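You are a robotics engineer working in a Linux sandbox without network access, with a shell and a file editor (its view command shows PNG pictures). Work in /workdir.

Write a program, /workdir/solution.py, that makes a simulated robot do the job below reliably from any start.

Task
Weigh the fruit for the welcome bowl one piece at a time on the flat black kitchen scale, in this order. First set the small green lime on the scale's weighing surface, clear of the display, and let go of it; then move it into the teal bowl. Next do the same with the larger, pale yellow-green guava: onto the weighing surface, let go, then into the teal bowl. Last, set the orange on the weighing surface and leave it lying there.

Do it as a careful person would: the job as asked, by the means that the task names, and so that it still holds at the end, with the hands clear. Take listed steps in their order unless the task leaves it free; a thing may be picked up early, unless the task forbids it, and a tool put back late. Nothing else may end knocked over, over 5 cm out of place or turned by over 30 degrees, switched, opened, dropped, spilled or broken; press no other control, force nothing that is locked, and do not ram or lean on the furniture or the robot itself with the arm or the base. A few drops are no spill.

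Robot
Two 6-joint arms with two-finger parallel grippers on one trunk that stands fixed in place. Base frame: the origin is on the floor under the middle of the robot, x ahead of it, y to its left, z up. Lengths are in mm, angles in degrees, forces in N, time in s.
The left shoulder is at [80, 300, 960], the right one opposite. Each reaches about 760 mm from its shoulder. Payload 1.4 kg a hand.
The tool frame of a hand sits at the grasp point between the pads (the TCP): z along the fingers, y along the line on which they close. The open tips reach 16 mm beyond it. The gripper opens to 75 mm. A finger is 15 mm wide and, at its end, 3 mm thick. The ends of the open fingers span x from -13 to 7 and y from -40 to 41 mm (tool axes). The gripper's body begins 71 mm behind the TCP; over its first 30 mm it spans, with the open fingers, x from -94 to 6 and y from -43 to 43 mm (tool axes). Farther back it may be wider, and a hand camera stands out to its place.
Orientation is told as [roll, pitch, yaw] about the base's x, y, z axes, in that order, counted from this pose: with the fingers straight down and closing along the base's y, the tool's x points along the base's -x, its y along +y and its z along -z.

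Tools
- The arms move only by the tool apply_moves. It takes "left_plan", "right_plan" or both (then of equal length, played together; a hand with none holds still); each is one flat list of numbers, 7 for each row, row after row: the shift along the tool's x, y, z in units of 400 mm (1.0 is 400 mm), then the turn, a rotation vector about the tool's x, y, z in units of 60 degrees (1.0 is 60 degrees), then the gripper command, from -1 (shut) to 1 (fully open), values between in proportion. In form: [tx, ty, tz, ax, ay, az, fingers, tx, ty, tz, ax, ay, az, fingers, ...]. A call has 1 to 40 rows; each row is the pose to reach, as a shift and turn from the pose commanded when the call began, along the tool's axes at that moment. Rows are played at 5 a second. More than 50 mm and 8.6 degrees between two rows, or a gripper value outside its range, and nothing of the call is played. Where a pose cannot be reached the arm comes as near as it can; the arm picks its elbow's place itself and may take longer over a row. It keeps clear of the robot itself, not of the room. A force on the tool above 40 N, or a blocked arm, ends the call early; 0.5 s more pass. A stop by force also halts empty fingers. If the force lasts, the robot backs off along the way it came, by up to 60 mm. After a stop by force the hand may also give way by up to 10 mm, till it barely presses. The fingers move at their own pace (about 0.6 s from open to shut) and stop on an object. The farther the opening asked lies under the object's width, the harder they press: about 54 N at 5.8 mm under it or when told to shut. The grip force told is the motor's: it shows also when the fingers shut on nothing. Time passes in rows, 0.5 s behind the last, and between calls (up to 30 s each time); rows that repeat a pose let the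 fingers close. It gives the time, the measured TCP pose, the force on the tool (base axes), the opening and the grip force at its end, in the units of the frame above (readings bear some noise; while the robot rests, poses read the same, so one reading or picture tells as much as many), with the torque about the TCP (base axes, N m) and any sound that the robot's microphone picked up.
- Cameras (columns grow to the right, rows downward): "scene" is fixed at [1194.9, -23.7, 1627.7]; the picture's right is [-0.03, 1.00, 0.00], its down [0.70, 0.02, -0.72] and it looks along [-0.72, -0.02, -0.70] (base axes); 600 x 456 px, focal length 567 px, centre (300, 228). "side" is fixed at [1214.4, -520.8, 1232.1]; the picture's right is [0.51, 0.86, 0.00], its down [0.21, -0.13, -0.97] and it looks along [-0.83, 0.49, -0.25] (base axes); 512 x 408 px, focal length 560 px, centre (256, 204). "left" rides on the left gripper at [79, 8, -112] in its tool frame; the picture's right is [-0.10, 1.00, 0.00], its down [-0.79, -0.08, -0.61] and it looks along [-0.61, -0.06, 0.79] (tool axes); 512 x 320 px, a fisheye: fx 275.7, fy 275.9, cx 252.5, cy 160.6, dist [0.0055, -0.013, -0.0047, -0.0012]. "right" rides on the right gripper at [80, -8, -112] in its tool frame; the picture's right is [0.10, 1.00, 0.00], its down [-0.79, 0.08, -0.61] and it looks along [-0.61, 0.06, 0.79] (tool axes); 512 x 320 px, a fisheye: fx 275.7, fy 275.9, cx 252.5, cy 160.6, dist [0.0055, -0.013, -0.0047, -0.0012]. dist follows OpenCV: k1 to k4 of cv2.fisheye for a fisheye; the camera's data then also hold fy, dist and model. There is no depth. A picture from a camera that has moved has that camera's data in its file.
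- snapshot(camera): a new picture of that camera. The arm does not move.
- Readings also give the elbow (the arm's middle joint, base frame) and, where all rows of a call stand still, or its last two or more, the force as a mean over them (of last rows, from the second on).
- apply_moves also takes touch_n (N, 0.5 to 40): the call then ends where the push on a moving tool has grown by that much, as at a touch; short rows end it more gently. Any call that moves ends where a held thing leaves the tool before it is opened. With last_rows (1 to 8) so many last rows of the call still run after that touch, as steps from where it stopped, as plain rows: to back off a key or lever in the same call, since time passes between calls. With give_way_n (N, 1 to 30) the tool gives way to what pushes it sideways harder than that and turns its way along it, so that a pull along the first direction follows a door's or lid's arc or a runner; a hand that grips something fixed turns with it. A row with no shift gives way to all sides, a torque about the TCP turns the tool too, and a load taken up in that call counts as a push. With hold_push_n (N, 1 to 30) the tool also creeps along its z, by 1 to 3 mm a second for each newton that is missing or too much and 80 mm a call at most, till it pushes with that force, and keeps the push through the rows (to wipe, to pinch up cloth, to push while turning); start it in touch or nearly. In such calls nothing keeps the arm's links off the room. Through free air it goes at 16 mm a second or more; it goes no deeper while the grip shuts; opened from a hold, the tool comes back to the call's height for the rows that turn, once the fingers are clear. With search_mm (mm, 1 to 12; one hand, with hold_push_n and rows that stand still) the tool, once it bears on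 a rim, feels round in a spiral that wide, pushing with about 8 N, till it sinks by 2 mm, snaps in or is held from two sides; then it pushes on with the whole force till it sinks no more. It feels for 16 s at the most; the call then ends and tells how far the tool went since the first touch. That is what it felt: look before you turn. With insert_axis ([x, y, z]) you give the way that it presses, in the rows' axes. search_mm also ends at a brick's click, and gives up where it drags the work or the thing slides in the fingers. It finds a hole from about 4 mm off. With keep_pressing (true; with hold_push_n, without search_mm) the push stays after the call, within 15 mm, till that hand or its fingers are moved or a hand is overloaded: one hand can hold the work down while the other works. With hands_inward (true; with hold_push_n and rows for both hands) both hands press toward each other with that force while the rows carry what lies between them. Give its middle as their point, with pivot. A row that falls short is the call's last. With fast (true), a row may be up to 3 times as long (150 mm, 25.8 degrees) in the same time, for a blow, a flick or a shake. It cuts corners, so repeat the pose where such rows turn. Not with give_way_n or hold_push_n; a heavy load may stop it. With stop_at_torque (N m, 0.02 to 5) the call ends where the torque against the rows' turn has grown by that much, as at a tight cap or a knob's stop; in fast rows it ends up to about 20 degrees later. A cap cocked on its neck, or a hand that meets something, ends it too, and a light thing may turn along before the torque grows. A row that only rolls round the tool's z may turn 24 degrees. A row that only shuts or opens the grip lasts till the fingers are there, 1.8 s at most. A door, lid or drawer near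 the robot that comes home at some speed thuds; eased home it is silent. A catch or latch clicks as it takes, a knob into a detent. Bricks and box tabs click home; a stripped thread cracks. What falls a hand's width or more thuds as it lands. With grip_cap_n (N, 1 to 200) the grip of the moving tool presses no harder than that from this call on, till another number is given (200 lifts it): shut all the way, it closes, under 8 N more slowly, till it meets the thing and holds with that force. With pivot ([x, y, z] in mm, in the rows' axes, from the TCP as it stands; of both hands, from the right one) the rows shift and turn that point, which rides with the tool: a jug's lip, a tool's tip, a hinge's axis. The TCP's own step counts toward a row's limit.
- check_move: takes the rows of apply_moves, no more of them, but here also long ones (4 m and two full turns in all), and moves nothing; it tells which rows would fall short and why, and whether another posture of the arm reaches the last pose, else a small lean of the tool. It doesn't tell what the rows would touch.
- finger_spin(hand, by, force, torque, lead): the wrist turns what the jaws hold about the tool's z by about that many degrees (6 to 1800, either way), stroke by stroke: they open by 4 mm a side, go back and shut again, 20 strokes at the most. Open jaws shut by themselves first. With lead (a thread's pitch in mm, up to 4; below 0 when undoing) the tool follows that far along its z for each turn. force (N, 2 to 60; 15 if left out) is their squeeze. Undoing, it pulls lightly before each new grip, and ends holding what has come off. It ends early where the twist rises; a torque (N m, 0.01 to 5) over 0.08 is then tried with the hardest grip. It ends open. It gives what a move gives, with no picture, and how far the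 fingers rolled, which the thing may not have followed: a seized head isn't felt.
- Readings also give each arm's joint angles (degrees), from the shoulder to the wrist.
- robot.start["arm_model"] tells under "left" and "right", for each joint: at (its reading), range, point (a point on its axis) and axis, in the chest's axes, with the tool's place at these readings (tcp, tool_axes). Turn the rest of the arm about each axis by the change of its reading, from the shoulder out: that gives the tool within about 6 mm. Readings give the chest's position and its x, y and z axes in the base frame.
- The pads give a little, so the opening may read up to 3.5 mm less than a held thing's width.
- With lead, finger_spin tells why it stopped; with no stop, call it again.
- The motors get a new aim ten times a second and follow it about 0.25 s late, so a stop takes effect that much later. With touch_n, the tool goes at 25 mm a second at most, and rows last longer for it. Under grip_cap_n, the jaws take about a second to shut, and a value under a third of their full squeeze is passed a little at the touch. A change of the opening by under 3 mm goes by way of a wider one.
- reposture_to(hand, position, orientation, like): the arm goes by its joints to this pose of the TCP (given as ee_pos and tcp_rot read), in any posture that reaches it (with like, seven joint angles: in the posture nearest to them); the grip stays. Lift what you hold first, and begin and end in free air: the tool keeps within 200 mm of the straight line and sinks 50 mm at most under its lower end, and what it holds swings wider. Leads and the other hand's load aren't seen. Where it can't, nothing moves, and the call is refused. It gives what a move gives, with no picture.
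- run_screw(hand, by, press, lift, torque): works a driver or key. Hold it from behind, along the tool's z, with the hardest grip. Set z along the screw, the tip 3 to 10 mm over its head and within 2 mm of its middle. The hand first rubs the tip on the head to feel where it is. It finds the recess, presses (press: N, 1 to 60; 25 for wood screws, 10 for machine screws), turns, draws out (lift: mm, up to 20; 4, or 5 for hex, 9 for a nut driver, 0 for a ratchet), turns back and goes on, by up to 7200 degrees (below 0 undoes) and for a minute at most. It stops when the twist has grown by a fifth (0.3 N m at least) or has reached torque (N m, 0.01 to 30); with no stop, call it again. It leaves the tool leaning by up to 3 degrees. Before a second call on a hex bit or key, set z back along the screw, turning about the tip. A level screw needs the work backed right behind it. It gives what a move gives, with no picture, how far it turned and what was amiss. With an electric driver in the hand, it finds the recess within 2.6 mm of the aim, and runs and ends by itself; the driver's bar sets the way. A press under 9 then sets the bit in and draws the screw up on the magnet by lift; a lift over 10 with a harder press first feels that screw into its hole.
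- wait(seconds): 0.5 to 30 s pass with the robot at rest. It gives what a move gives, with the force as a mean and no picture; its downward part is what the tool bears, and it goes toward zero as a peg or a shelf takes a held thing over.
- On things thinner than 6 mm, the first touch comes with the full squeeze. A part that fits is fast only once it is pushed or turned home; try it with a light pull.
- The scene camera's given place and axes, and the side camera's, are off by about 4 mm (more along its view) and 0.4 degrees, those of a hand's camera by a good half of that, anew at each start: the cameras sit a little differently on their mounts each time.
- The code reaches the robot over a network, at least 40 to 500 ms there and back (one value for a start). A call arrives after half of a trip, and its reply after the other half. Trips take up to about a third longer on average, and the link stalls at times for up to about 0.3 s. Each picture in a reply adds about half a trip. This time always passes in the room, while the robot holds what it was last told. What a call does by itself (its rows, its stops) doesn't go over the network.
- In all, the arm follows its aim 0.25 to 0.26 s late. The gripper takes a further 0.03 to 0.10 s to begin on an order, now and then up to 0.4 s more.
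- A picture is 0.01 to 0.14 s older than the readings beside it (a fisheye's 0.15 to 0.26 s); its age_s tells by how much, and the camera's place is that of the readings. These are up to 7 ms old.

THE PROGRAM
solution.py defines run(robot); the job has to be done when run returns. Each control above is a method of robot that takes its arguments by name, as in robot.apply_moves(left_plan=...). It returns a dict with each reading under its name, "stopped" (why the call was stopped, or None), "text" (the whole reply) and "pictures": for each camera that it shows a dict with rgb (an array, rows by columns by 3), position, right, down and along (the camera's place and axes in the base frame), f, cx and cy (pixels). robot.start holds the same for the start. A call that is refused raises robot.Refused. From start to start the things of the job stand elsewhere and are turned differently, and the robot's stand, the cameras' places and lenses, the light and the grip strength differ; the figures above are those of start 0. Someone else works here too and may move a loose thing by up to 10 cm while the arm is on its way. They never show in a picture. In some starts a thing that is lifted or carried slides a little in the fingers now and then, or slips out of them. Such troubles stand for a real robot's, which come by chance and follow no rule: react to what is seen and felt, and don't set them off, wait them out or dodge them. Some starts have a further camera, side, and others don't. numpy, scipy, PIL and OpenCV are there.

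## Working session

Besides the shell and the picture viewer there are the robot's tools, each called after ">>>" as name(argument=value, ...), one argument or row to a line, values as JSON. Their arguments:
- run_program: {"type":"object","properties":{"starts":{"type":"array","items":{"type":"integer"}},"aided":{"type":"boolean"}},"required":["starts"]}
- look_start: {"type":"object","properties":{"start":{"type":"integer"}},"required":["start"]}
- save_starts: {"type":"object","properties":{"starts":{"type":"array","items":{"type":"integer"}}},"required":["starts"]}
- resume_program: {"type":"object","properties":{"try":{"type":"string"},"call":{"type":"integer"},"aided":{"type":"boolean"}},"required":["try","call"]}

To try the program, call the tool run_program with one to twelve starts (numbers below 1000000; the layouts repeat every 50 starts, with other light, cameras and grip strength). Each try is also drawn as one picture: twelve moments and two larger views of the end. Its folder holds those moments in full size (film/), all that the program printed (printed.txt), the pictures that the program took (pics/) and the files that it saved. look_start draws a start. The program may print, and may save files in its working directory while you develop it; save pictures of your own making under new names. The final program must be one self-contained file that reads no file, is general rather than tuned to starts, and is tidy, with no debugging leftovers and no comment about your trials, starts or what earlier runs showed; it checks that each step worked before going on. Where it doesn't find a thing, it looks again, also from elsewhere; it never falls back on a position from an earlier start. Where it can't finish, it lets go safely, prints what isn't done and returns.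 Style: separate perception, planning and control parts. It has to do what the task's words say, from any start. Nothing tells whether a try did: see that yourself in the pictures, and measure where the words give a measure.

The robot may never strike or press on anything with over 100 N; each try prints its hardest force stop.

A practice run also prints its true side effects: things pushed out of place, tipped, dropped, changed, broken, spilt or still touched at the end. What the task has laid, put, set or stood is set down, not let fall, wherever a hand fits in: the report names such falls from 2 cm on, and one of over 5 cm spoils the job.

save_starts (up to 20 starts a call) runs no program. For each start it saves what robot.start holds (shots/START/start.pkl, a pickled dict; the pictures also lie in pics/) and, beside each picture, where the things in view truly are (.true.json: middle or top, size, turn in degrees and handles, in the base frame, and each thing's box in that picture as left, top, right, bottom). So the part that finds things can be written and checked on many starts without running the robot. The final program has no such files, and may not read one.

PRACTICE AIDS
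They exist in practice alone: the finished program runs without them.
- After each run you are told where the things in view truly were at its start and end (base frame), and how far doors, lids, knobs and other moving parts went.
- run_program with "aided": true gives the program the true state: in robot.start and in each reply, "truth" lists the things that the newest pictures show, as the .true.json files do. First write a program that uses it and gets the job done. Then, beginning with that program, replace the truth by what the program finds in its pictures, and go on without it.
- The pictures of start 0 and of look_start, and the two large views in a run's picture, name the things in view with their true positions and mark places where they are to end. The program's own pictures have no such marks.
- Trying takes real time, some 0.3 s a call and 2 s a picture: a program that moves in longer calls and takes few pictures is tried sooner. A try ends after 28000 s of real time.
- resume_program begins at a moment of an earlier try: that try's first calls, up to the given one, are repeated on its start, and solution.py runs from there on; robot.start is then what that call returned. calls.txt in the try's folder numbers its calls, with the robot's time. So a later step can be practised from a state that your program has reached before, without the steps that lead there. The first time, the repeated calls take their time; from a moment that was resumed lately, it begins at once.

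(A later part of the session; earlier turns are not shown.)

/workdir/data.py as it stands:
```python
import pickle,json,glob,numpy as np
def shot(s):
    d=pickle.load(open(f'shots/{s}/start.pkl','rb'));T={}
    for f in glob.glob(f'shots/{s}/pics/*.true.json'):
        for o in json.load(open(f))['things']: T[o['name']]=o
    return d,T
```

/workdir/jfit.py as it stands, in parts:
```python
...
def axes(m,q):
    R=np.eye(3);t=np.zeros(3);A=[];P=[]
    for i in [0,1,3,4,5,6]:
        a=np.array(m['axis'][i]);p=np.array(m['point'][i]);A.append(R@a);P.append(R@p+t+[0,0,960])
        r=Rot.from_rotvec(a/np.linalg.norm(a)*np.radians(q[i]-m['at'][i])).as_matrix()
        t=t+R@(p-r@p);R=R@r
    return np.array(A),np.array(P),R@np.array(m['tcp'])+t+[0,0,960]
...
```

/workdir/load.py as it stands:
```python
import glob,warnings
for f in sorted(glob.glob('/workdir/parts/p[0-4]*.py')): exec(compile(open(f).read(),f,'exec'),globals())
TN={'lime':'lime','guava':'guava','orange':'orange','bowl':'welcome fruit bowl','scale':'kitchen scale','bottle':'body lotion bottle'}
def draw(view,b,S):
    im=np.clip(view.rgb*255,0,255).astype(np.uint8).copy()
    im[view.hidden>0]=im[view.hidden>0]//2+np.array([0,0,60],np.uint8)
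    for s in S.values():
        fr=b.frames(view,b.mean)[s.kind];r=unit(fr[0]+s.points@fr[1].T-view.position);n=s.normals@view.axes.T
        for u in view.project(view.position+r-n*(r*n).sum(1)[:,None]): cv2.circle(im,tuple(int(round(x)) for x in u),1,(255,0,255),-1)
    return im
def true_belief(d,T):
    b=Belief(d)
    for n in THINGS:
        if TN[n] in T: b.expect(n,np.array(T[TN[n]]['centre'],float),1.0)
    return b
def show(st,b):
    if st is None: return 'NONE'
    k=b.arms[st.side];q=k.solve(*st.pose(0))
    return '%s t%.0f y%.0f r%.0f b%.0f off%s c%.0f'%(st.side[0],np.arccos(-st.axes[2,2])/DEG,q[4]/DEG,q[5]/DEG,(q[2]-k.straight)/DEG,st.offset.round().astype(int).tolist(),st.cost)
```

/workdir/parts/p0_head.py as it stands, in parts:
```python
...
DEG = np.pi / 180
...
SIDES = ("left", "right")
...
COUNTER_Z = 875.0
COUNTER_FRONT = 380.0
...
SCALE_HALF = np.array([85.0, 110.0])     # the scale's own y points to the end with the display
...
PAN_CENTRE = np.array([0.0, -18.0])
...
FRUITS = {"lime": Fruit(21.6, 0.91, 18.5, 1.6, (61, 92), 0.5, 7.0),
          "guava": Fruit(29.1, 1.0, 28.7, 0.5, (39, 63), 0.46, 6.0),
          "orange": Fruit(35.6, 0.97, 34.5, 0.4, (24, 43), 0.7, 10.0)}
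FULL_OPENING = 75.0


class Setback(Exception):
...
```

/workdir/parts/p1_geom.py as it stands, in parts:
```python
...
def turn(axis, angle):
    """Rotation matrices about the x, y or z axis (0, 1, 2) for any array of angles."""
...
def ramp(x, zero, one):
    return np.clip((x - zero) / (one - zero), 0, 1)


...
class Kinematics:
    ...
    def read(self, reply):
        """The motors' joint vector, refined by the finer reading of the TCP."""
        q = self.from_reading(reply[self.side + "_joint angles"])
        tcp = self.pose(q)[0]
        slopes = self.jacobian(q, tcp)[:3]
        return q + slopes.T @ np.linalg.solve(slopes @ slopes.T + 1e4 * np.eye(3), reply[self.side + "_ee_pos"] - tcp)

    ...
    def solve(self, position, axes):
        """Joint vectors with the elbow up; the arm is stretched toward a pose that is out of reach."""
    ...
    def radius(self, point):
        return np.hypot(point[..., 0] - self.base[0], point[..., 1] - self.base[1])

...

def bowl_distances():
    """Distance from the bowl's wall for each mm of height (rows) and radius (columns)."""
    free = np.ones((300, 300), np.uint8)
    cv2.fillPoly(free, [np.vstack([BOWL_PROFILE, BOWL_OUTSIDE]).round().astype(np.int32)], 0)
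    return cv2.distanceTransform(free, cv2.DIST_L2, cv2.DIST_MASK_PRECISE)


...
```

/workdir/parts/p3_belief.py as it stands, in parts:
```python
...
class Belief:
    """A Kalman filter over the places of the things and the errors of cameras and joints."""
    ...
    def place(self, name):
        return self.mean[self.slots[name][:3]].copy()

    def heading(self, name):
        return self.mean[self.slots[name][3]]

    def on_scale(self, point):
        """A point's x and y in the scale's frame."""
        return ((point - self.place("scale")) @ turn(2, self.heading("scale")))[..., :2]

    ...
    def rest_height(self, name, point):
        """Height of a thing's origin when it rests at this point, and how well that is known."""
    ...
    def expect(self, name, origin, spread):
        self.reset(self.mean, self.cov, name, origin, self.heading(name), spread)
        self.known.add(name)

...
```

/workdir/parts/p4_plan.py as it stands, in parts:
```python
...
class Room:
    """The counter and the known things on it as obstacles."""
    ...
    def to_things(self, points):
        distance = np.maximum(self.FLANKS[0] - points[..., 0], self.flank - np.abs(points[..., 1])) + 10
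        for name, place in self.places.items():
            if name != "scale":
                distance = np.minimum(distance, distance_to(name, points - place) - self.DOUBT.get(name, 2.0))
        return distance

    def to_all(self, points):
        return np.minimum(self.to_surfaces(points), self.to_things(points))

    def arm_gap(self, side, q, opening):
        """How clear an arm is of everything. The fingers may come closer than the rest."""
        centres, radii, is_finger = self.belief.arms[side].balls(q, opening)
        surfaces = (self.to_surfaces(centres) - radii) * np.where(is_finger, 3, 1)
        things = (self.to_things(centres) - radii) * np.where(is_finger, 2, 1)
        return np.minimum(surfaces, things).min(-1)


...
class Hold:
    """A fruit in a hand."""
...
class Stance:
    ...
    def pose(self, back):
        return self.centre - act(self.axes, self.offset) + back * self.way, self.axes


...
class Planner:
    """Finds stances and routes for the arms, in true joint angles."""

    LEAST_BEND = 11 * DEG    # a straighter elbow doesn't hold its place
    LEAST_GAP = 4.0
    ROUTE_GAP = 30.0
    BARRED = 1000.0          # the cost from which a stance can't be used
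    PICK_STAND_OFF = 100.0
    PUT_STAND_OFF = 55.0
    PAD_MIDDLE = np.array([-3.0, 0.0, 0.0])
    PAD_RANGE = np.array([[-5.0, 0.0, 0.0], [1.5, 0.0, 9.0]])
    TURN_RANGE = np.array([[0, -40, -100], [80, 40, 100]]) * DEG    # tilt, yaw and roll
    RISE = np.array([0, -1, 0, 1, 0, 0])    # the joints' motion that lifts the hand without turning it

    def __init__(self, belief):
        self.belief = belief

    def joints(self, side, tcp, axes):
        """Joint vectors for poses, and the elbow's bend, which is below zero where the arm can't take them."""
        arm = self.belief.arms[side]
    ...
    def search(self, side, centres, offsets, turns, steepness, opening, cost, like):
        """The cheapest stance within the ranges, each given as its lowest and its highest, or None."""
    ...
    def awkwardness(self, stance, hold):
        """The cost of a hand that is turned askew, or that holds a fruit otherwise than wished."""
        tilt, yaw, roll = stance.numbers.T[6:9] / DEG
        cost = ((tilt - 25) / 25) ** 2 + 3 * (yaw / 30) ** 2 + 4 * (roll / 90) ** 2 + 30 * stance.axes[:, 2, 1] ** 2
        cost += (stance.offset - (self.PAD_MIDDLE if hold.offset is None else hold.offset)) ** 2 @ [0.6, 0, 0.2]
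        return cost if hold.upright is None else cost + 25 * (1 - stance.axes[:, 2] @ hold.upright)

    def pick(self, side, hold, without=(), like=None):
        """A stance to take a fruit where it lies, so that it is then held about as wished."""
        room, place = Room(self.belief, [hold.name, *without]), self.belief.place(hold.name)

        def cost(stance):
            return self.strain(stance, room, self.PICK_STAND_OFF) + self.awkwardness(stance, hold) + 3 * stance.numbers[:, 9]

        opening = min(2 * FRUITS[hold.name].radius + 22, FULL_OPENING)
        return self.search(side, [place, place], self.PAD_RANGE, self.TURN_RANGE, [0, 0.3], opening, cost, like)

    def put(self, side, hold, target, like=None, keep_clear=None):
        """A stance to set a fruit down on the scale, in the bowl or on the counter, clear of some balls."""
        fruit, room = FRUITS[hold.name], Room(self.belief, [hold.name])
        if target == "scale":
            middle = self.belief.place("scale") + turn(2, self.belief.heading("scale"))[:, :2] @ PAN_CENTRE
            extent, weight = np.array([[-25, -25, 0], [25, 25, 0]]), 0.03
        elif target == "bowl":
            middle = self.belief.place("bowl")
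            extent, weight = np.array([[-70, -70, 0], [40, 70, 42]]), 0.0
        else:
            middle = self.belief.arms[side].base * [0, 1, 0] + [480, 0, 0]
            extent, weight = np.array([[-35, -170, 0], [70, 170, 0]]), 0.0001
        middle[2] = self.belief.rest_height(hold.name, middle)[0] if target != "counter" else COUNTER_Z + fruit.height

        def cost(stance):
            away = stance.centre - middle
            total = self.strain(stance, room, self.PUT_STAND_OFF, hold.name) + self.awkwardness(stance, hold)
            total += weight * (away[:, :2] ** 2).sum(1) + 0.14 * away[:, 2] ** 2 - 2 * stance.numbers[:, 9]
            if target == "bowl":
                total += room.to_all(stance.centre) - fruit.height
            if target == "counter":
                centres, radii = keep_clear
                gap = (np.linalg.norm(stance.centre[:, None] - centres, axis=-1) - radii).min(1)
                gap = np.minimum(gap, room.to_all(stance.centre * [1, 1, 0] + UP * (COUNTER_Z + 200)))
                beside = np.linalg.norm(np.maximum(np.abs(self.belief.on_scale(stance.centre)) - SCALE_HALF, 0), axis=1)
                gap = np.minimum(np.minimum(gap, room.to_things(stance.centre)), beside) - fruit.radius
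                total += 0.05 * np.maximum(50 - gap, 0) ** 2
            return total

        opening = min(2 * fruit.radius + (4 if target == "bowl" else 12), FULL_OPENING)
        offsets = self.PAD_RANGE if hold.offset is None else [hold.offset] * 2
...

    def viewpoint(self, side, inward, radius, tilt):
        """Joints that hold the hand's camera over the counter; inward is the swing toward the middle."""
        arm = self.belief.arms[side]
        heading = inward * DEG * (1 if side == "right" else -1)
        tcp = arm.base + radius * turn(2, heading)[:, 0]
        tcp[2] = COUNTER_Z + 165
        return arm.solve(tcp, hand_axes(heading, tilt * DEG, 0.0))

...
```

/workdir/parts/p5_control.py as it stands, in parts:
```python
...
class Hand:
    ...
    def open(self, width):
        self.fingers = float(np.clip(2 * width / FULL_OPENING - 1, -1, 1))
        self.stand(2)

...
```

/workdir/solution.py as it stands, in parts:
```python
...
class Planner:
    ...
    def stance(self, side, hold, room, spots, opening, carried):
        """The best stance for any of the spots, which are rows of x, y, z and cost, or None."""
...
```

```bash
cd /workdir && ls runs/010_start0 | head -30; cat runs/010_start0/printed.txt; grep -n -A32 "put bowl" runs/010_start0/log.txt | sed 's/  */ /g' | cut -c1-200 | head -80
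```

```text
calls.txt
film
film.png
log.txt
pics
printed.txt
solution.py
v000.jpg
v004.jpg
v006.jpg
v009.jpg
v011.jpg
v012.jpg
v014.jpg
v017.jpg
v019.jpg
v024.jpg
v025.jpg
v027.jpg
v033.jpg
v035.jpg
v036.jpg
v038.jpg
v041.jpg
v043.jpg
v046.jpg
v048.jpg
v051.jpg
v053.jpg
v058.jpg
setback at 81 s: the lime isn't before the hand
Done: the lime and the guava are weighed and in the bowl, and the orange lies on the scale.
robot time 274 s, real 815 s, cpu 55 s, calls 143
84: 110.8 == put bowl [-0.8 0. 3.4]
85- 110.8 stance left at [655.4 39.8 935.3] tilt51 yaw-0 roll-0 bend33 off[-0.8 0. 3.4] way[-0.5 0.2 0.9] c67
86- 115.2 #57 moved 154 miss [ 5.1 -1. 11. ] lag [-0.2 -0. -0.2 1.8 -0.1 0. ]
87- 115.2 #58 look scene scale*[2,-1] bowl*[2,-1] bottle*[1,-1] guava*[2,-1,0] orange*[2,-1,1]
88- 115.2 in hand [-0.8 0. 3.4] -> [-0.8 0. 3.4]
89- 115.2 #59 look left scale[2,-1] bowl*[2,-1] bottle[2,-1] guava*[2,-1,0] orange[2,-1,1]
90- 120.5 #60 moved 36 miss [-0.4 -1.2 -2.5] lag [-0.2 -0.9 1.3 0.6 -0.1 0.1]
91- 120.5 #60 reached, miss [ 1.9 -1.3 1.7] F [-8.5, 2.8, -2.4] w 41.5
92- 122.0 #61 moved 16 miss [-0.5 -0. 0.6] lag [ 0.1 -0.7 1.1 0.3 -0. 0.2]
93- 122.0 #61 reached, miss [-0.2 -0.2 -0.7] F [-4.7, 1.8, -0.4] w 41.5
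94- 123.7 #62 open 53.5
95- 126.3 #63 moved 70 miss [-5.5 2. -8.9] lag [ 0.1 1.5 -1.1 0. 0.1 0.3]
96- 126.3 #63 reached, miss [10.6 -0.4 1.1] F [5.7, -3.6, 1.8] w 53.5
97- 128.0 find lime
98- 128.0 #65 look scene scale*[2,-1] bowl*[2,-2] bottle*[2,-1] lime*[2,-2,-1] guava*[2,-1,0] orange*[2,-1,1]
99- 128.0 rests on bowl [736. 8.6 899.1]
100- 128.0 ==== TRANSFER guava scale
101- 128.0 find guava scale
102- 128.0 #66 look scene scale*[2,-1] bowl*[2,-2] bottle*[2,-1] lime*[2,-2,-1] guava*[2,-1,0] orange*[2,-1,1]
103- 128.0 == pick guava scale
104- 128.0 stance right at [ 598.3 -196. 904.2] tilt30 yaw7 roll11 bend44 off[-3. 0. 0.] way[-0.5 0. 0.9] c1
105- 134.8 #67 moved 399 miss [ 2.2 -0.4 0.6] lag [ 0. -0.9 -0.3 0. 0.3 0.2]
106- 138.1 #68 moved 261 miss [ 0.8 -0.2 4. ] lag [-0.1 -0.4 0.2 0.7 -0.3 -0.1]
107- 138.1 #69 look right scale*[2,-1] bowl*[2,-2] bottle[2,-1] lime*[3,-3,1] guava*[2,-1,0] orange*[2,-1,1]
108- 141.4 #70 open 74.7
109- 143.8 #71 moved 54 miss [-0.2 0.4 -1. ] lag [ 0.3 -0.6 0.4 0.4 -0. 0.3]
110- 143.8 #71 reached, miss [0.7 0.4 0.8] F [-5.8, -1.4, -1.9] w 74.7
111- 143.8 #72 look right scale*[1,-1] bowl*[2,-2] bottle[2,-1] lime[3,-3,1] guava*[2,-1,0] orange*[2,-1,1]
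112- 146.1 #73 moved 5 miss [-0.1 1.8 -0.1] lag [ 0.2 -0.6 0.4 -0.2 0.1 0.2]
113- 146.1 #73 reached, miss [ 0.2 1.8 -0. ] F [-5.6, -1.1, -1.7] w 74.7
114- 146.1 #74 look right scale[1,-2] bowl*[2,-2] bottle[2,-1] lime[3,-3,1] guava*[1,-2,0] orange*[2,-1,1]
115- 149.3 #75 moved 44 miss [ 0.1 2.2 -0.1] lag [ 0.1 -0.6 0. 0.6 0.2 0.1]
116- 149.3 #75 reached, miss [0. 2.2 0.1] F [-4.9, -0.6, -0.3] w 74.7
--
159: 204.2 == put bowl [ 1.3 -0. 3.2]
160- 204.2 stance left at [654.1 37.9 940.7] tilt51 yaw-2 roll-2 bend30 off[ 1.3 -0. 3.2] way[-0.5 0.2 0.9] c32
161- 207.7 #104 moved 151 miss [ 0.8 2.8 10.7] lag [-0.2 0.1 0.1 1.5 0.1 0.1]
162- 207.7 #105 look scene scale*[0,-3] bowl*[0,-4] bottle*[0,-2] lime*[2,-4,1] orange*[0,-3,1]
163- 207.7 in hand [ 1.3 -0. 3.2] -> [ 1.3 -0. 3.2]
164- 207.7 #106 look left scale[-1,-3] bowl*[0,-4] bottle[0,-2] lime*[2,-4,1] orange[0,-3,1]
165- 211.8 #107 moved 32 miss [ 0.2 0. -1.8] lag [-0.2 -0.3 0.6 1.2 -0.1 -0.1]
166- 211.8 #107 reached, miss [1.3 0.1 1.3] F [7.0, -3.7, 2.0] w 51.6
167- 213.3 #108 moved 16 miss [-1.2 0.1 -1.4] lag [-0.2 -0.2 0.4 1. -0.3 -0.2]
168- 213.3 #108 reached, miss [ 1.8 -0.4 -0. ] F [3.5, -1.5, -0.1] w 51.6
169- 214.7 #109 open 68.5
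170- 217.2 #110 moved 69 miss [-4.3 0.8 -4.6] lag [ 0.1 0.7 0.4 -1.2 0.1 0.2]
171- 217.2 #110 reached, miss [ 6.3 -0.9 -0.5] F [5.4, -2.9, 1.0] w 68.5
172- 218.9 find guava
173- 218.9 #112 look scene scale*[0,-3] bowl*[0,-4] bottle*[0,-2] lime*[-4,-4,-2] guava*[2,-3,3] orange*[0,-3,1]
174- 218.9 rests on bowl [698.5 4.6 909.6]
175- 218.9 ==== TRANSFER orange scale
176- 218.9 find orange scale
177- 218.9 #113 look scene scale*[0,-3] bowl*[0,-4] bottle*[0,-2] lime*[-4,-4,-3] guava*[3,-3,3] orange*[0,-3,1]
178- 218.9 == pick orange scale
179- 218.9 stance right at [ 483.8 -254.7 909.7] tilt30 yaw-0 roll-0 bend89 off[-3. 0. 0.] way[-0.5 -0.1 0.9] c0
180- 226.0 #114 moved 400 miss [ 2.8 -0.4 -2.2] lag [-0. -0.8 0.2 -0.1 -0.2 0.1]
181- 228.3 #115 moved 132 miss [ 2.9 -1.1 1.5] lag [-0.1 0.5 -0.4 0.5 0.2 -0.1]
182- 228.3 #116 look right scale[-1,-3] bowl*[-1,-4] bottle[0,-3] lime[-5,-5,-3] guava[2,-4,3] orange*[-1,-3,1]
183- 230.6 #117 open 75.0
184- 233.0 #118 moved 54 miss [-0.2 1.3 1.8] lag [ 0.1 -0.7 -0.1 0.4 -0.2 -0.1]
185- 234.3 #119 moved 2 miss [-1.7 -1.3 -1.2] lag [ 0.1 0.7 0.6 -0.1 0.2 -0. ]
186- 235.7 #120 moved 2 miss [-0. -0.3 -1.7] lag [-0. 0.6 -0.4 0.3 -0.1 -0. ]
187- 235.7 #120 reached, miss [ 0.9 -0.3 1.5] F [1.2, 0.7, -0.7] w 75.0
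188- 235.7 #121 look right scale*[-2,-3] bowl*[-1,-4] bottle[-1,-3] lime[-5,-5,-3] guava[2,-4,3] orange*[-1,-3,1]
189- 238.4 #122 moved 4 miss [-0.3 -1.8 -1. ] lag [ 0.1 0.7 -0.7 0.6 -0.5 0.1]
190- 239.7 #123 moved 2 miss [0.2 0. 0.4] lag [ 0.1 0.8 -0.8 0.8 -0.5 0.2]
191- 239.7 #123 reached, miss [-0.4 -0. -0.3] F [2.9, 1.7, 1.6] w 75.0
```

```bash
cd /workdir && for r in 009_start1 010_start5 010_start6; do echo == $r; grep -A24 "put bowl" runs/$r/log.txt | grep -E "stance|reached|rests|open" | sed 's/  */ /g' | cut -c1-170; done
```

```text
== 009_start1
 87.1 stance left at [701.6 75. 907.9] tilt51 yaw0 roll0 bend14 off[-3.9 0. 5.2] way[-0.6 0.2 0.8] c52
 98.5 #51 reached, miss [-2.8 -0.3 0.9] F [-9.4, 2.0, -0.9] w 39.0
 101.2 #53 reached, miss [ 0.8 -0.1 -0. ] F [12.0, -3.0, 0.9] w 39.0
 103.1 #54 open 58.9
 105.8 #55 reached, miss [ 6.3 -2.9 0.5] F [1.9, -1.9, 0.2] w 58.9
 111.8 rests on bowl [721.4 57.7 898.1]
 200.6 stance left at [684.7 140.9 918.1] tilt51 yaw-23 roll-20 bend28 off[-4.5 0. -2.4] way[-0.6 -0.1 0.8] c33
 207.1 stance left at [672.9 94.8 927.5] tilt48 yaw8 roll8 bend25 off[-3.9 -0.5 -3.2] way[-0.5 0.3 0.8] c53
 222.1 #112 reached, miss [-7. 2.5 -4.7] F [6.0, -1.8, -1.1] w 51.4
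 226.4 #115 reached, miss [-0.3 0.4 -1.1] F [4.3, -2.2, -2.0] w 51.4
 227.9 #116 open 74.1
 230.7 #117 reached, miss [ 9.8 -5. 4.8] F [-0.4, 1.8, -1.9] w 74.1
== 010_start5
 93.9 stance right at [684.4 -41.5 935.3] tilt54 yaw0 roll0 bend25 off[-3.7 -0. 6.7] way[-0.5 -0.2 0.8] c89
 101.8 #51 reached, miss [ 1.9 -0.2 1. ] F [-6.7, -2.7, -0.4] w 41.0
 103.4 #52 reached, miss [-0.1 -1.2 -1.4] F [-4.7, -1.6, -1.7] w 41.0
 105.6 #53 open 52.8
 108.2 #54 reached, miss [ 2.3 0.7 -0.9] F [6.5, 3.0, 0.9] w 52.8
 110.0 rests on bowl [762. 25.5 901.6]
 110.0 stance right at [ 704.2 -357.4 904.3] tilt48 yaw0 roll0 bend33 off[-3. 0. 0.] way[-0.7 0.1 0.7] c3
 118.0 #60 open 74.9
 175.8 stance right at [683.7 -41.8 940.7] tilt57 yaw-1 roll-1 bend30 off[-1.3 -0. 1.6] way[-0.5 -0.2 0.8] c42
 184.9 #97 reached, miss [12. -0.8 -0.9] F [-7.7, -2.8, -2.3] w 48.4
 188.5 #99 reached, miss [12.3 -0.6 0.6] F [-3.3, -0.6, 2.7] w 47.8
 189.9 #100 open 68.7
 192.6 #101 reached, miss [-7.4 1.5 2.4] F [5.6, 2.0, 0.3] w 68.8
 194.4 rests on bowl [733.9 -10.1 908.3]
 194.4 stance right at [ 511.7 -267.2 909.5] tilt25 yaw0 roll0 bend74 off[-3. 0. 0.] way[-0.4 -0. 0.9] c0
== 010_start6
 91.0 stance right at [670.3 -46.5 929.3] tilt51 yaw0 roll0 bend28 off[-1.3 0. 6.7] way[-0.5 -0.2 0.9] c65
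 100.3 #52 reached, miss [ 4.9 0.8 -1.3] F [-5.8, -1.6, -1.2] w 39.8
 103.8 #54 reached, miss [ 3.5 0. -2. ] F [-11.0, -2.8, -1.0] w 39.5
 105.1 #55 open 53.6
 107.6 #56 reached, miss [-4.5 0.5 1.2] F [6.9, 2.2, 0.7] w 53.6
 109.3 rests on bowl [763.1 -26.6 898.4]
 109.3 stance right at [ 613.7 -316. 904.4] tilt30 yaw0 roll0 bend42 off[-3. 0. 0.] way[-0.5 0. 0.9] c0
 171.5 stance right at [672.8 -45.9 945.7] tilt54 yaw-2 roll-1 bend31 off[-2.6 0. 3.5] way[-0.5 -0.2 0.8] c43
 178.9 #98 reached, miss [-1.3 0.6 0.7] F [-8.7, -2.8, -2.5] w 53.1
 182.0 #99 reached, miss [ 0.3 0. -2.6] F [9.2, 3.8, 1.1] w 53.1
 183.3 #100 open 68.1
 185.8 #101 reached, miss [12.1 0.9 3.7] F [6.2, 2.8, 1.1] w 68.1
 187.4 rests on bowl [707. -0.7 909.6]
 187.4 stance right at [ 695.5 -214.1 909.4] tilt48 yaw0 roll0 bend36 off[-3. 0. 0.] way[-0.7 -0.1 0.7] c1
 194.1 #107 open 74.8
```

```bash
cd /workdir && python - <<'P'
s=open('parts/p4_plan.py').read()
s=s.replace('''            total += weight * (away[:, :2] ** 2).sum(1) + 0.14 * away[:, 2] ** 2 - 2 * stance.numbers[:, 9]
            if target == "bowl":
                total += room.to_all(stance.centre) - fruit.height
''','''            total += weight * (away[:, :2] ** 2).sum(1) - 2 * stance.numbers[:, 9]
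            if target == "bowl":
                in_air = np.maximum(room.to_all(stance.centre) - fruit.height, 0)
                total += away[:, 2] ** 2 * (0.05 + 0.1 * ramp(in_air, 0, 12))
''')
open('parts/p4_plan.py','w').write(s)
P
cat > t_plan2.py <<'P'
from load import *
from data import shot
import time,sys
def gap(st,b,name):
    q=b.arms[st.side].solve(*st.pose(0));return Room(b,[name]).arm_gap(st.side,q,st.opening)
for s in (map(int,sys.argv[1:]) if sys.argv[1:] else range(35)):
    d,T=shot(s);b=true_belief(d,T);P=Planner(b);out=[];t=time.time()
    for name in ('lime','guava'):
        st=P.put('left',Hold(name),'scale');b.expect(name,st.centre,1)
        pts=[P.put(side,Hold(name),'bowl') for side in SIDES];pt=min([p for p in pts if p],key=lambda p:p.cost)
        out.append(show(pt,b)+(' R%.0f f%.0f air%.0f g%.0f'%(np.linalg.norm((pt.centre-b.place('bowl'))[:2]),pt.centre[2]-b.rest_height(name,b.place('bowl'))[0],Room(b,[name]).to_all(pt.centre)-FRUITS[name].height,gap(pt,b,name)) if pt else ''))
        b.expect(name,b.place('bowl')+[15,0,0],1)
    print(s,'%.1fs'%(time.time()-t),' | '.join(out).replace(', ',','))
P
python t_plan2.py $(seq 0 2 34) > /tmp/a.txt & python t_plan2.py $(seq 1 2 34) > /tmp/b.txt; wait; sort -n /tmp/a.txt /tmp/b.txt
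```

```text
0 4.2s l t54 y7 r2 b20 off[-1,0,7] c81 R34 f15 air14 g5 | l t52 y3 r-4 b37 off[0,0,4] c53 R68 f27 air0 g13
1 4.3s l t55 y8 r8 b21 off[-1,0,7] c28 R10 f6 air6 g12 | l t51 y-2 r1 b26 off[-1,0,6] c25 R35 f13 air0 g14
2 3.8s l t55 y-0 r17 b22 off[-1,0,3] c35 R32 f7 air6 g7 | l t53 y1 r-7 b23 off[-2,0,5] c23 R34 f11 air0 g13
3 3.8s l t53 y-17 r-5 b33 off[1,0,5] c103 R77 f35 air1 g8 | l t54 y-2 r-9 b31 off[0,0,5] c56 R68 f26 air-0 g12
4 4.4s l t55 y2 r1 b24 off[-2,0,7] c94 R39 f19 air17 g4 | l t59 y11 r8 b24 off[0,0,7] c47 R31 f17 air-0 g10
5 3.8s r t56 y8 r1 b32 off[1,0,1] c102 R80 f39 air-0 g10 | r t58 y-1 r4 b32 off[1,0,6] c66 R68 f27 air-0 g12
6 3.9s l t54 y4 r3 b32 off[1,0,8] c110 R79 f38 air0 g12 | r t63 y-9 r-14 b22 off[-3,0,7] c48 R43 f17 air-0 g8
7 3.8s l t53 y8 r20 b26 off[-2,0,1] c112 R81 f42 air-0 g8 | l t56 y-9 r-13 b33 off[-1,0,6] c61 R69 f29 air-0 g14
8 3.2s l t55 y3 r2 b32 off[1,0,8] c107 R79 f37 air0 g10 | r t60 y-12 r-8 b21 off[-1,0,4] c43 R33 f17 air-0 g8
9 3.4s l t55 y4 r2 b19 off[-1,0,7] c98 R39 f18 air17 g4 | l t54 y-8 r-6 b32 off[0,0,4] c55 R67 f26 air1 g13
10 3.1s l t49 y-1 r12 b22 off[-1,0,4] c23 R26 f6 air4 g10 | l t65 y-4 r-56 b31 off[-4,0,2] c51 R66 f23 air-0 g15
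11 2.8s l t55 y-9 r-2 b25 off[0,0,3] c102 R79 f38 air0 g8 | r t56 y1 r5 b34 off[0,0,6] c60 R69 f28 air-0 g15
12 3.0s l t56 y-2 r0 b21 off[1,0,5] c98 R42 f18 air16 g4 | l t56 y4 r-3 b37 off[-1,0,5] c57 R69 f29 air-0 g14
13 3.1s r t50 y-7 r-6 b29 off[0,0,8] c100 R79 f37 air-0 g10 | r t54 y-9 r-0 b33 off[0,0,5] c58 R69 f28 air-0 g14
14 3.0s l t53 y-10 r-0 b30 off[1,0,2] c96 R79 f37 air-0 g10 | l t64 y-5 r8 b24 off[-1,0,1] c37 R36 f19 air-0 g10
15 4.1s r t54 y5 r22 b29 off[2,0,0] c105 R78 f36 air0 g7 | r t60 y3 r-6 b24 off[-3,0,4] c33 R38 f18 air-0 g12
16 4.2s l t48 y-4 r9 b23 off[-3,0,5] c18 R22 f6 air4 g13 | l t49 y2 r-5 b27 off[-2,0,3] c13 R32 f13 air-0 g16
17 3.4s r t68 y4 r-37 b16 off[-3,0,2] c81 R37 f15 air14 g7 | r t56 y0 r-1 b20 off[-1,0,6] c41 R34 f14 air0 g8
18 4.5s r t73 y21 r-47 b23 off[-4,0,6] c103 R78 f34 air-0 g10 | r t55 y-0 r-2 b24 off[-4,0,5] c33 R31 f19 air-0 g13
19 3.9s l t53 y-10 r11 b20 off[-4,0,5] c54 R32 f12 air10 g6 | r t55 y5 r2 b25 off[-3,0,4] c28 R33 f17 air0 g12
20 4.7s r t53 y-9 r-7 b36 off[0,0,8] c102 R79 f37 air0 g10 | r t58 y1 r-4 b18 off[-1,0,7] c54 R31 f19 air1 g9
21 3.9s r t57 y2 r-6 b19 off[-2,0,3] c39 R18 f9 air8 g7 | r t56 y1 r-8 b23 off[-2,0,4] c25 R37 f17 air-0 g14
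22 4.0s r t66 y-4 r-39 b20 off[-3,0,4] c62 R25 f10 air10 g5 | r t56 y3 r2 b23 off[-2,0,8] c39 R31 f16 air-0 g11
23 4.5s r t71 y14 r-40 b16 off[-4,0,5] c81 R57 f15 air6 g5 | r t56 y-1 r-2 b22 off[-1,0,7] c47 R35 f13 air2 g8
24 4.5s r t58 y-3 r-14 b24 off[0,0,2] c34 R24 f8 air6 g8 | r t54 y5 r-2 b25 off[-3,0,3] c23 R36 f17 air-0 g14
25 4.3s l t57 y4 r3 b32 off[1,0,7] c107 R80 f38 air-0 g10 | r t57 y4 r8 b34 off[-2,0,6] c60 R70 f30 air-1 g14
26 4.7s r t51 y-8 r-16 b23 off[-1,0,4] c25 R22 f5 air4 g10 | r t56 y6 r15 b27 off[-3,0,6] c50 R36 f27 air-0 g14
27 4.5s r t48 y4 r4 b24 off[-2,0,5] c18 R19 f6 air6 g13 | r t49 y-0 r7 b28 off[-3,0,4] c14 R33 f14 air-0 g17
28 4.2s r t53 y-6 r-3 b31 off[1,0,8] c104 R79 f37 air-0 g10 | r t58 y6 r8 b35 off[-1,0,6] c63 R70 f31 air-0 g16
29 4.4s l t52 y-9 r10 b20 off[0,0,7] c45 R32 f8 air6 g8 | l t53 y3 r-5 b24 off[-1,0,5] c24 R33 f11 air-0 g14
30 4.8s l t53 y17 r21 b26 off[-2,0,2] c12 R17 f6 air6 g16 | l t45 y1 r-7 b26 off[-3,0,4] c10 R34 f9 air-0 g17
31 4.6s r t55 y-11 r-7 b33 off[0,0,5] c105 R80 f40 air-0 g10 | r t57 y-6 r1 b33 off[0,0,7] c63 R69 f29 air-0 g15
32 4.4s r t58 y-4 r-3 b31 off[-2,0,4] c110 R81 f42 air-0 g8 | l t56 y1 r-5 b34 off[-2,0,4] c60 R70 f32 air0 g16
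33 4.5s r t80 y26 r-44 b25 off[-1,0,4] c98 R77 f31 air-1 g8 | r t58 y-4 r-6 b24 off[-2,0,3] c35 R35 f17 air0 g8
34 4.7s l t50 y-1 r1 b29 off[1,0,3] c98 R80 f39 air-0 g11 | l t63 y-4 r7 b25 off[0,0,1] c36 R36 f19 air-0 g12
```

```bash
cd /workdir && ls runs/010_start0/pics | head -12; ls runs/010_start0/pics | wc -l; head -c 900 runs/010_start0/calls.txt; du -sh runs/010_start0; python - <<'P'
from data import shot
d,T=shot(0);print(d['arm_model']['left']['range'],d['arm_model']['right']['range']);print(d['pictures']['left'].keys())
from load import *
b=Belief(d);k=b.arms['right'];print(k.base,k.offset,k.lengths,k.tool,k.low/DEG,k.high/DEG,k.straight/DEG,k.pose(np.array([0,5,96,79,0,0])*DEG)[0])
P
```

```text
000_left.json
000_left.png
000_right.json
000_right.png
000_scene.json
000_scene.png
000_side.json
000_side.png
005_right.json
005_right.png
007_right.json
007_right.png
110
1 2.6 s reposture_to
2 3.8 s reposture_to
3 6.5 s apply_moves
4 6.7 s snapshot
5 10.9 s apply_moves
6 11.1 s snapshot
7 16.1 s apply_moves
8 18.8 s apply_moves
9 19.0 s snapshot
10 22.3 s apply_moves
11 22.5 s snapshot
12 23.5 s snapshot
13 27.4 s apply_moves
14 27.6 s snapshot
15 31.0 s apply_moves
16 33.1 s apply_moves
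17 33.3 s snapshot
18 36.0 s apply_moves
19 36.2 s snapshot
20 38.7 s apply_moves
21 42.0 s apply_moves
22 44.5 s apply_moves
23 48.6 s apply_moves
24 48.8 s snapshot
25 49.4 s snapshot
26 52.8 s apply_moves
27 53.0 s snapshot
28 55.2 s apply_moves
29 56.5 s apply_moves
30 58.3 s apply_moves
31 60.8 s apply_moves
32 62.5 s wait
33 62.7 s snapshot
34 65.1 s wait
35 65.4 s snapshot
36 66.2 s snapshot
37 73.3 s apply_moves
38 73.5 s snapshot
39 76.1 s apply_moves
40 78.4 s apply_moves
41 78.7 s snapshot
42 81.4 s apply_moves
43 81.6 s snapshot
44 83.9 s apply_moves
45 86.0 22M	runs/010_start0
[[-148.0, 173.0], [-88.0, 118.0], [0.0, 0.0], [2.0, 175.0], [-88.0, 88.0], [2.0, 178.0], [-118.0, 118.0]] [[-148.0, 173.0], [-88.0, 118.0], [0.0, 0.0], [2.0, 175.0], [-88.0, 88.0], [2.0, 178.0], [-118.0, 118.0]]
dict_keys(['position', 'right', 'down', 'along', 'f', 'cx', 'cy', 'fy', 'dist', 'model', 'age_s', 'rgb'])
[  59.9 -300.   960.1] 20.000249998437525 [263.96639938 252.25950924  74.06772158] [4.39634908e+01 6.79430012e-02 1.66237746e+02] [-148.  -88.    2.  -88.  -88. -118.] [173. 118. 175.  88.  88. 118.] 13.785259431574097 [ 310.90445485 -299.932057    995.01445678]
```

```bash
cd /workdir && python - <<'P'
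s=open('parts/p4_plan.py').read()
a=s.index("    def pick(self, side, hold");b=s.index("    def viewpoint(self")
new='''    def pick(self, side, hold, without=(), like=None):
        """A stance to take a fruit where it lies, so that it is then held about as wished."""
        room, place = Room(self.belief, [hold.name, *without]), self.belief.place(hold.name)

        def cost(stance):
            askew = 3 * stance.numbers[:, 9]
            return self.strain(stance, room, self.PICK_STAND_OFF) + self.awkwardness(stance, hold) + askew

        opening = min(2 * FRUITS[hold.name].radius + 22, FULL_OPENING)
        return self.search(side, [place, place], self.PAD_RANGE, self.TURN_RANGE, [0, 0.3], opening, cost, like)

    def landing(self, side, name, target):
        """The lowest and highest middles for a fruit that is set down at a target, and the cost of such middles."""
        belief, fruit, room = self.belief, FRUITS[name], Room(self.belief, [name])
        if target == "scale":
            middle = belief.place("scale") + turn(2, belief.heading("scale"))[:, :2] @ PAN_CENTRE
            middle[2] = belief.rest_height(name, middle)[0]
            return middle + [[-25, -25, 0], [25, 25, 0]], lambda centres: 0.03 * ((centres - middle) ** 2).sum(1)
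        if target == "bowl":
            middle = belief.place("bowl")
            middle[2] = belief.rest_height(name, middle)[0]

            def descent(centres):
                in_air = room.to_all(centres) - fruit.height
                return (centres[:, 2] - middle[2]) ** 2 * (0.05 + 0.1 * ramp(in_air, 0, 12))

            return middle + [[-80, -80, 0], [40, 80, 38]], descent
        middle = np.array([COUNTER_FRONT + 110, belief.arms[side].base[1], COUNTER_Z + fruit.height])

        def crowding(centres):
            beside_scale = np.linalg.norm(np.maximum(np.abs(belief.on_scale(centres)) - SCALE_HALF, 0), axis=1)
            gaps = [beside_scale, room.to_things(centres)]
            for other in set(FRUITS) & set(room.places):
                lane = np.linspace(room.places[other], belief.arms[side].base, 30)
                gaps.append(np.linalg.norm((centres[:, None] - lane)[..., :2], axis=-1).min(1) - 60)
            short = np.maximum(fruit.radius + 50 - np.min(gaps, 0), 0)
            return 0.05 * short ** 2 + 0.0002 * ((centres - middle) ** 2).sum(1)

        return middle + [[-40, -190, 0], [60, 190, 0]], crowding

    def put(self, side, hold, target, like=None):
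        """A stance to set a fruit down on the scale, in the bowl or out of the way on the counter."""
        room, (centres, landing_cost) = Room(self.belief, [hold.name]), self.landing(side, hold.name, target)

        def cost(stance):
            strain = self.strain(stance, room, self.PUT_STAND_OFF, hold.name)
            return strain + self.awkwardness(stance, hold) + landing_cost(stance.centre) - 2 * stance.numbers[:, 9]

        opening = min(2 * FRUITS[hold.name].radius + (4 if target == "bowl" else 12), FULL_OPENING)
        offsets = self.PAD_RANGE if hold.offset is None else [hold.offset] * 2
        return self.search(side, centres, offsets, self.TURN_RANGE, [0.1, 0.8], opening, cost, like)

    def touches_down(self, name, stance):
        return Room(self.belief, [name]).to_all(stance.centre) < FRUITS[name].height + 3

    def move(self, name, target, without=()):
        """The stance to take a fruit with the arm and grip that can best bring it to the target, or None."""
        best, best_cost = None, np.inf
        for side in SIDES:
            if self.belief.arms[side].radius(self.belief.place(name)) < self.FARTHEST_PICK:
                put = self.put(side, Hold(name), target)
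                wish = put and Hold(name, put.offset, put.axes[2] if target != "bowl" else None)
                pick = put and self.pick(side, wish, without)
                if pick and pick.cost + put.cost < best_cost:
                    best, best_cost = pick, pick.cost + put.cost
        return best

    def roll(self, name, without=(), like=None):
        """A stance with the back of a shut finger on top of a far fruit, to roll it closer, or None."""
        room, place = Room(self.belief, [name, *without]), self.belief.place(name)
        side = min(SIDES, key=lambda side: self.belief.arms[side].radius(place))

        def cost(stance):
            tilt, yaw = stance.numbers.T[6:8] / DEG
            return self.strain(stance, room, self.ROLL_STAND_OFF) + 3 * stance.offset[:, 2] + yaw ** 2 / 8 + tilt / 4

        stances = []
        for sign in (1, -1) if like is None else [np.sign(like.numbers[8])]:
            offsets = [[-3, -sign * (FRUITS[name].radius + 4), z] for z in (-10, FINGERTIP - 3)]
            turns = np.array([[65, -12, 90 * sign], [88, 12, 90 * sign]]) * DEG
            stances.append(self.search(side, [place, place], offsets, turns, [1, 1], 0.0, cost, like))
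        return min(filter(None, stances), key=lambda stance: stance.cost, default=None)

'''
s=s[:a]+new+s[b:]
s=s.replace('''    PUT_STAND_OFF = 55.0
''','''    PUT_STAND_OFF = 55.0
    ROLL_STAND_OFF = 35.0
    FARTHEST_PICK = 745.0    # from the arm's base
''')
open('parts/p4_plan.py','w').write(s)
s=open('parts/p0_head.py').read()
s=s.replace("FULL_OPENING = 75.0\n","FULL_OPENING = 75.0\nFINGERTIP = 16.0                         # beyond the TCP\n")
open('parts/p0_head.py','w').write(s)
s=open('parts/p1_geom.py').read()
s=s.replace("\n\n\n\n\ndef bowl_distances","\n\n\ndef bowl_distances")
open('parts/p1_geom.py','w').write(s)
P
cat > t_plan3.py <<'P'
from load import *
from data import shot
import time,sys
def gap(st,b,names):
    q=b.arms[st.side].solve(*st.pose(0));return Room(b,names).arm_gap(st.side,q,st.opening)
def sh(st,b,names): return show(st,b)+(' g%.0f'%gap(st,b,names) if st else '')
for s in (map(int,sys.argv[1:]) if sys.argv[1:] else range(35)):
    d,T=shot(s);b=true_belief(d,T);P=Planner(b);t=time.time()
    r=b.arms['right'].radius(b.place('guava'))
    if r<690: 
        st=P.pick('right',Hold('guava'))
        if st is None or st.cost>15: print(s,'r%.0f'%r,sh(st,b,['guava']))
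        continue
    out=[sh(P.pick('right',Hold('guava')),b,['guava']),sh(P.pick('right',Hold('guava'),['orange']),b,['guava','orange']),'ROLL '+sh(P.roll('guava'),b,['guava']),sh(P.roll('guava',['orange']),b,['guava','orange'])]
    pt=P.put('right',Hold('orange'),'counter')
    print(s,'r%.0f'%r,b.place('guava')[:2],b.place('orange')[:2],' | '.join(out).replace(', ',','),'aside',pt.centre.round(),'c%.0f'%pt.cost)
P
python t_plan3.py $(seq 0 2 34) > /tmp/a.txt & python t_plan3.py $(seq 1 2 34) > /tmp/b.txt; wait; sort -n /tmp/a.txt /tmp/b.txt
```

```text
2 r686 r t55 y-10 r-16 b22 off[-2, 0, 1] c22 g9
4 r713 [ 767. -204.] [ 449. -187.] r t60 y-5 r-30 b20 off[-1,0,7] c36 g10 | r t60 y-5 r-30 b20 off[-1,0,7] c36 g10 | ROLL r t68 y3 r-89 b32 off[-3,33,-10] c-13 g43 | r t68 y3 r-89 b32 off[-3,33,-10] c-13 g43 aside [ 487. -389.  910.] c0
7 r773 [ 828. -212.] [ 444. -169.] NONE | NONE | ROLL r t88 y4 r90 b15 off[-3,-33,0] c39 g18 | r t88 y4 r90 b15 off[-3,-33,0] c39 g18 aside [ 467. -399.  910.] c1
9 r753 [ 805. -192.] [ 454. -233.] NONE | NONE | ROLL r t81 y1 r90 b21 off[-3,-33,-8] c12 g14 | r t86 y1 r-90 b24 off[-3,33,-10] c-6 g20 aside [ 500. -383.  910.] c-0
10 r737 [ 773. -115.] [ 555. -170.] NONE | r t65 y-8 r-38 b18 off[0,0,9] c73 g4 | ROLL r t79 y-11 r88 b23 off[-3,-33,-10] c8 g12 | r t87 y-14 r89 b30 off[-3,-33,-10] c1 g18 aside [ 498. -336.  910.] c-1
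11 r715 [ 775. -332.] [ 562. -345.] r t61 y-6 r-31 b21 off[-1,0,6] c40 g8 | r t60 y-5 r-31 b20 off[-1,0,7] c38 g10 | ROLL r t74 y7 r92 b43 off[-3,-33,-10] c8 g12 | r t81 y4 r91 b49 off[-3,-33,-10] c-0 g15 aside [ 485. -464.  910.] c4
22 r757 [ 814. -234.] [ 592. -295.] NONE | NONE | ROLL r t83 y-3 r-90 b19 off[-3,33,-10] c25 g7 | r t88 y-9 r-90 b26 off[-3,33,-10] c11 g14 aside [ 501. -407.  910.] c1
24 r730 [ 789. -263.] [ 590. -269.] r t64 y-7 r-36 b19 off[0,0,9] c61 g6 | r t63 y9 r41 b16 off[2,0,9] c80 g4 | ROLL r t74 y-3 r89 b29 off[-3,-33,-10] c-11 g21 | r t75 y3 r-89 b30 off[-3,33,-10] c-11 g34 aside [ 499. -423.  910.] c1
27 r748 [ 808. -313.] [ 653. -365.] NONE | NONE | ROLL r t76 y11 r93 b20 off[-3,-33,-10] c42 g6 | r t78 y3 r91 b20 off[-3,-33,-10] c18 g9 aside [ 484. -452.  910.] c3
31 r740 [ 790. -175.] [ 480. -280.] NONE | NONE | ROLL r t80 y-10 r88 b24 off[-3,-33,-8] c16 g9 | r t88 y-14 r89 b27 off[-3,-33,-10] c3 g17 aside [ 498. -372.  910.] c-1
```

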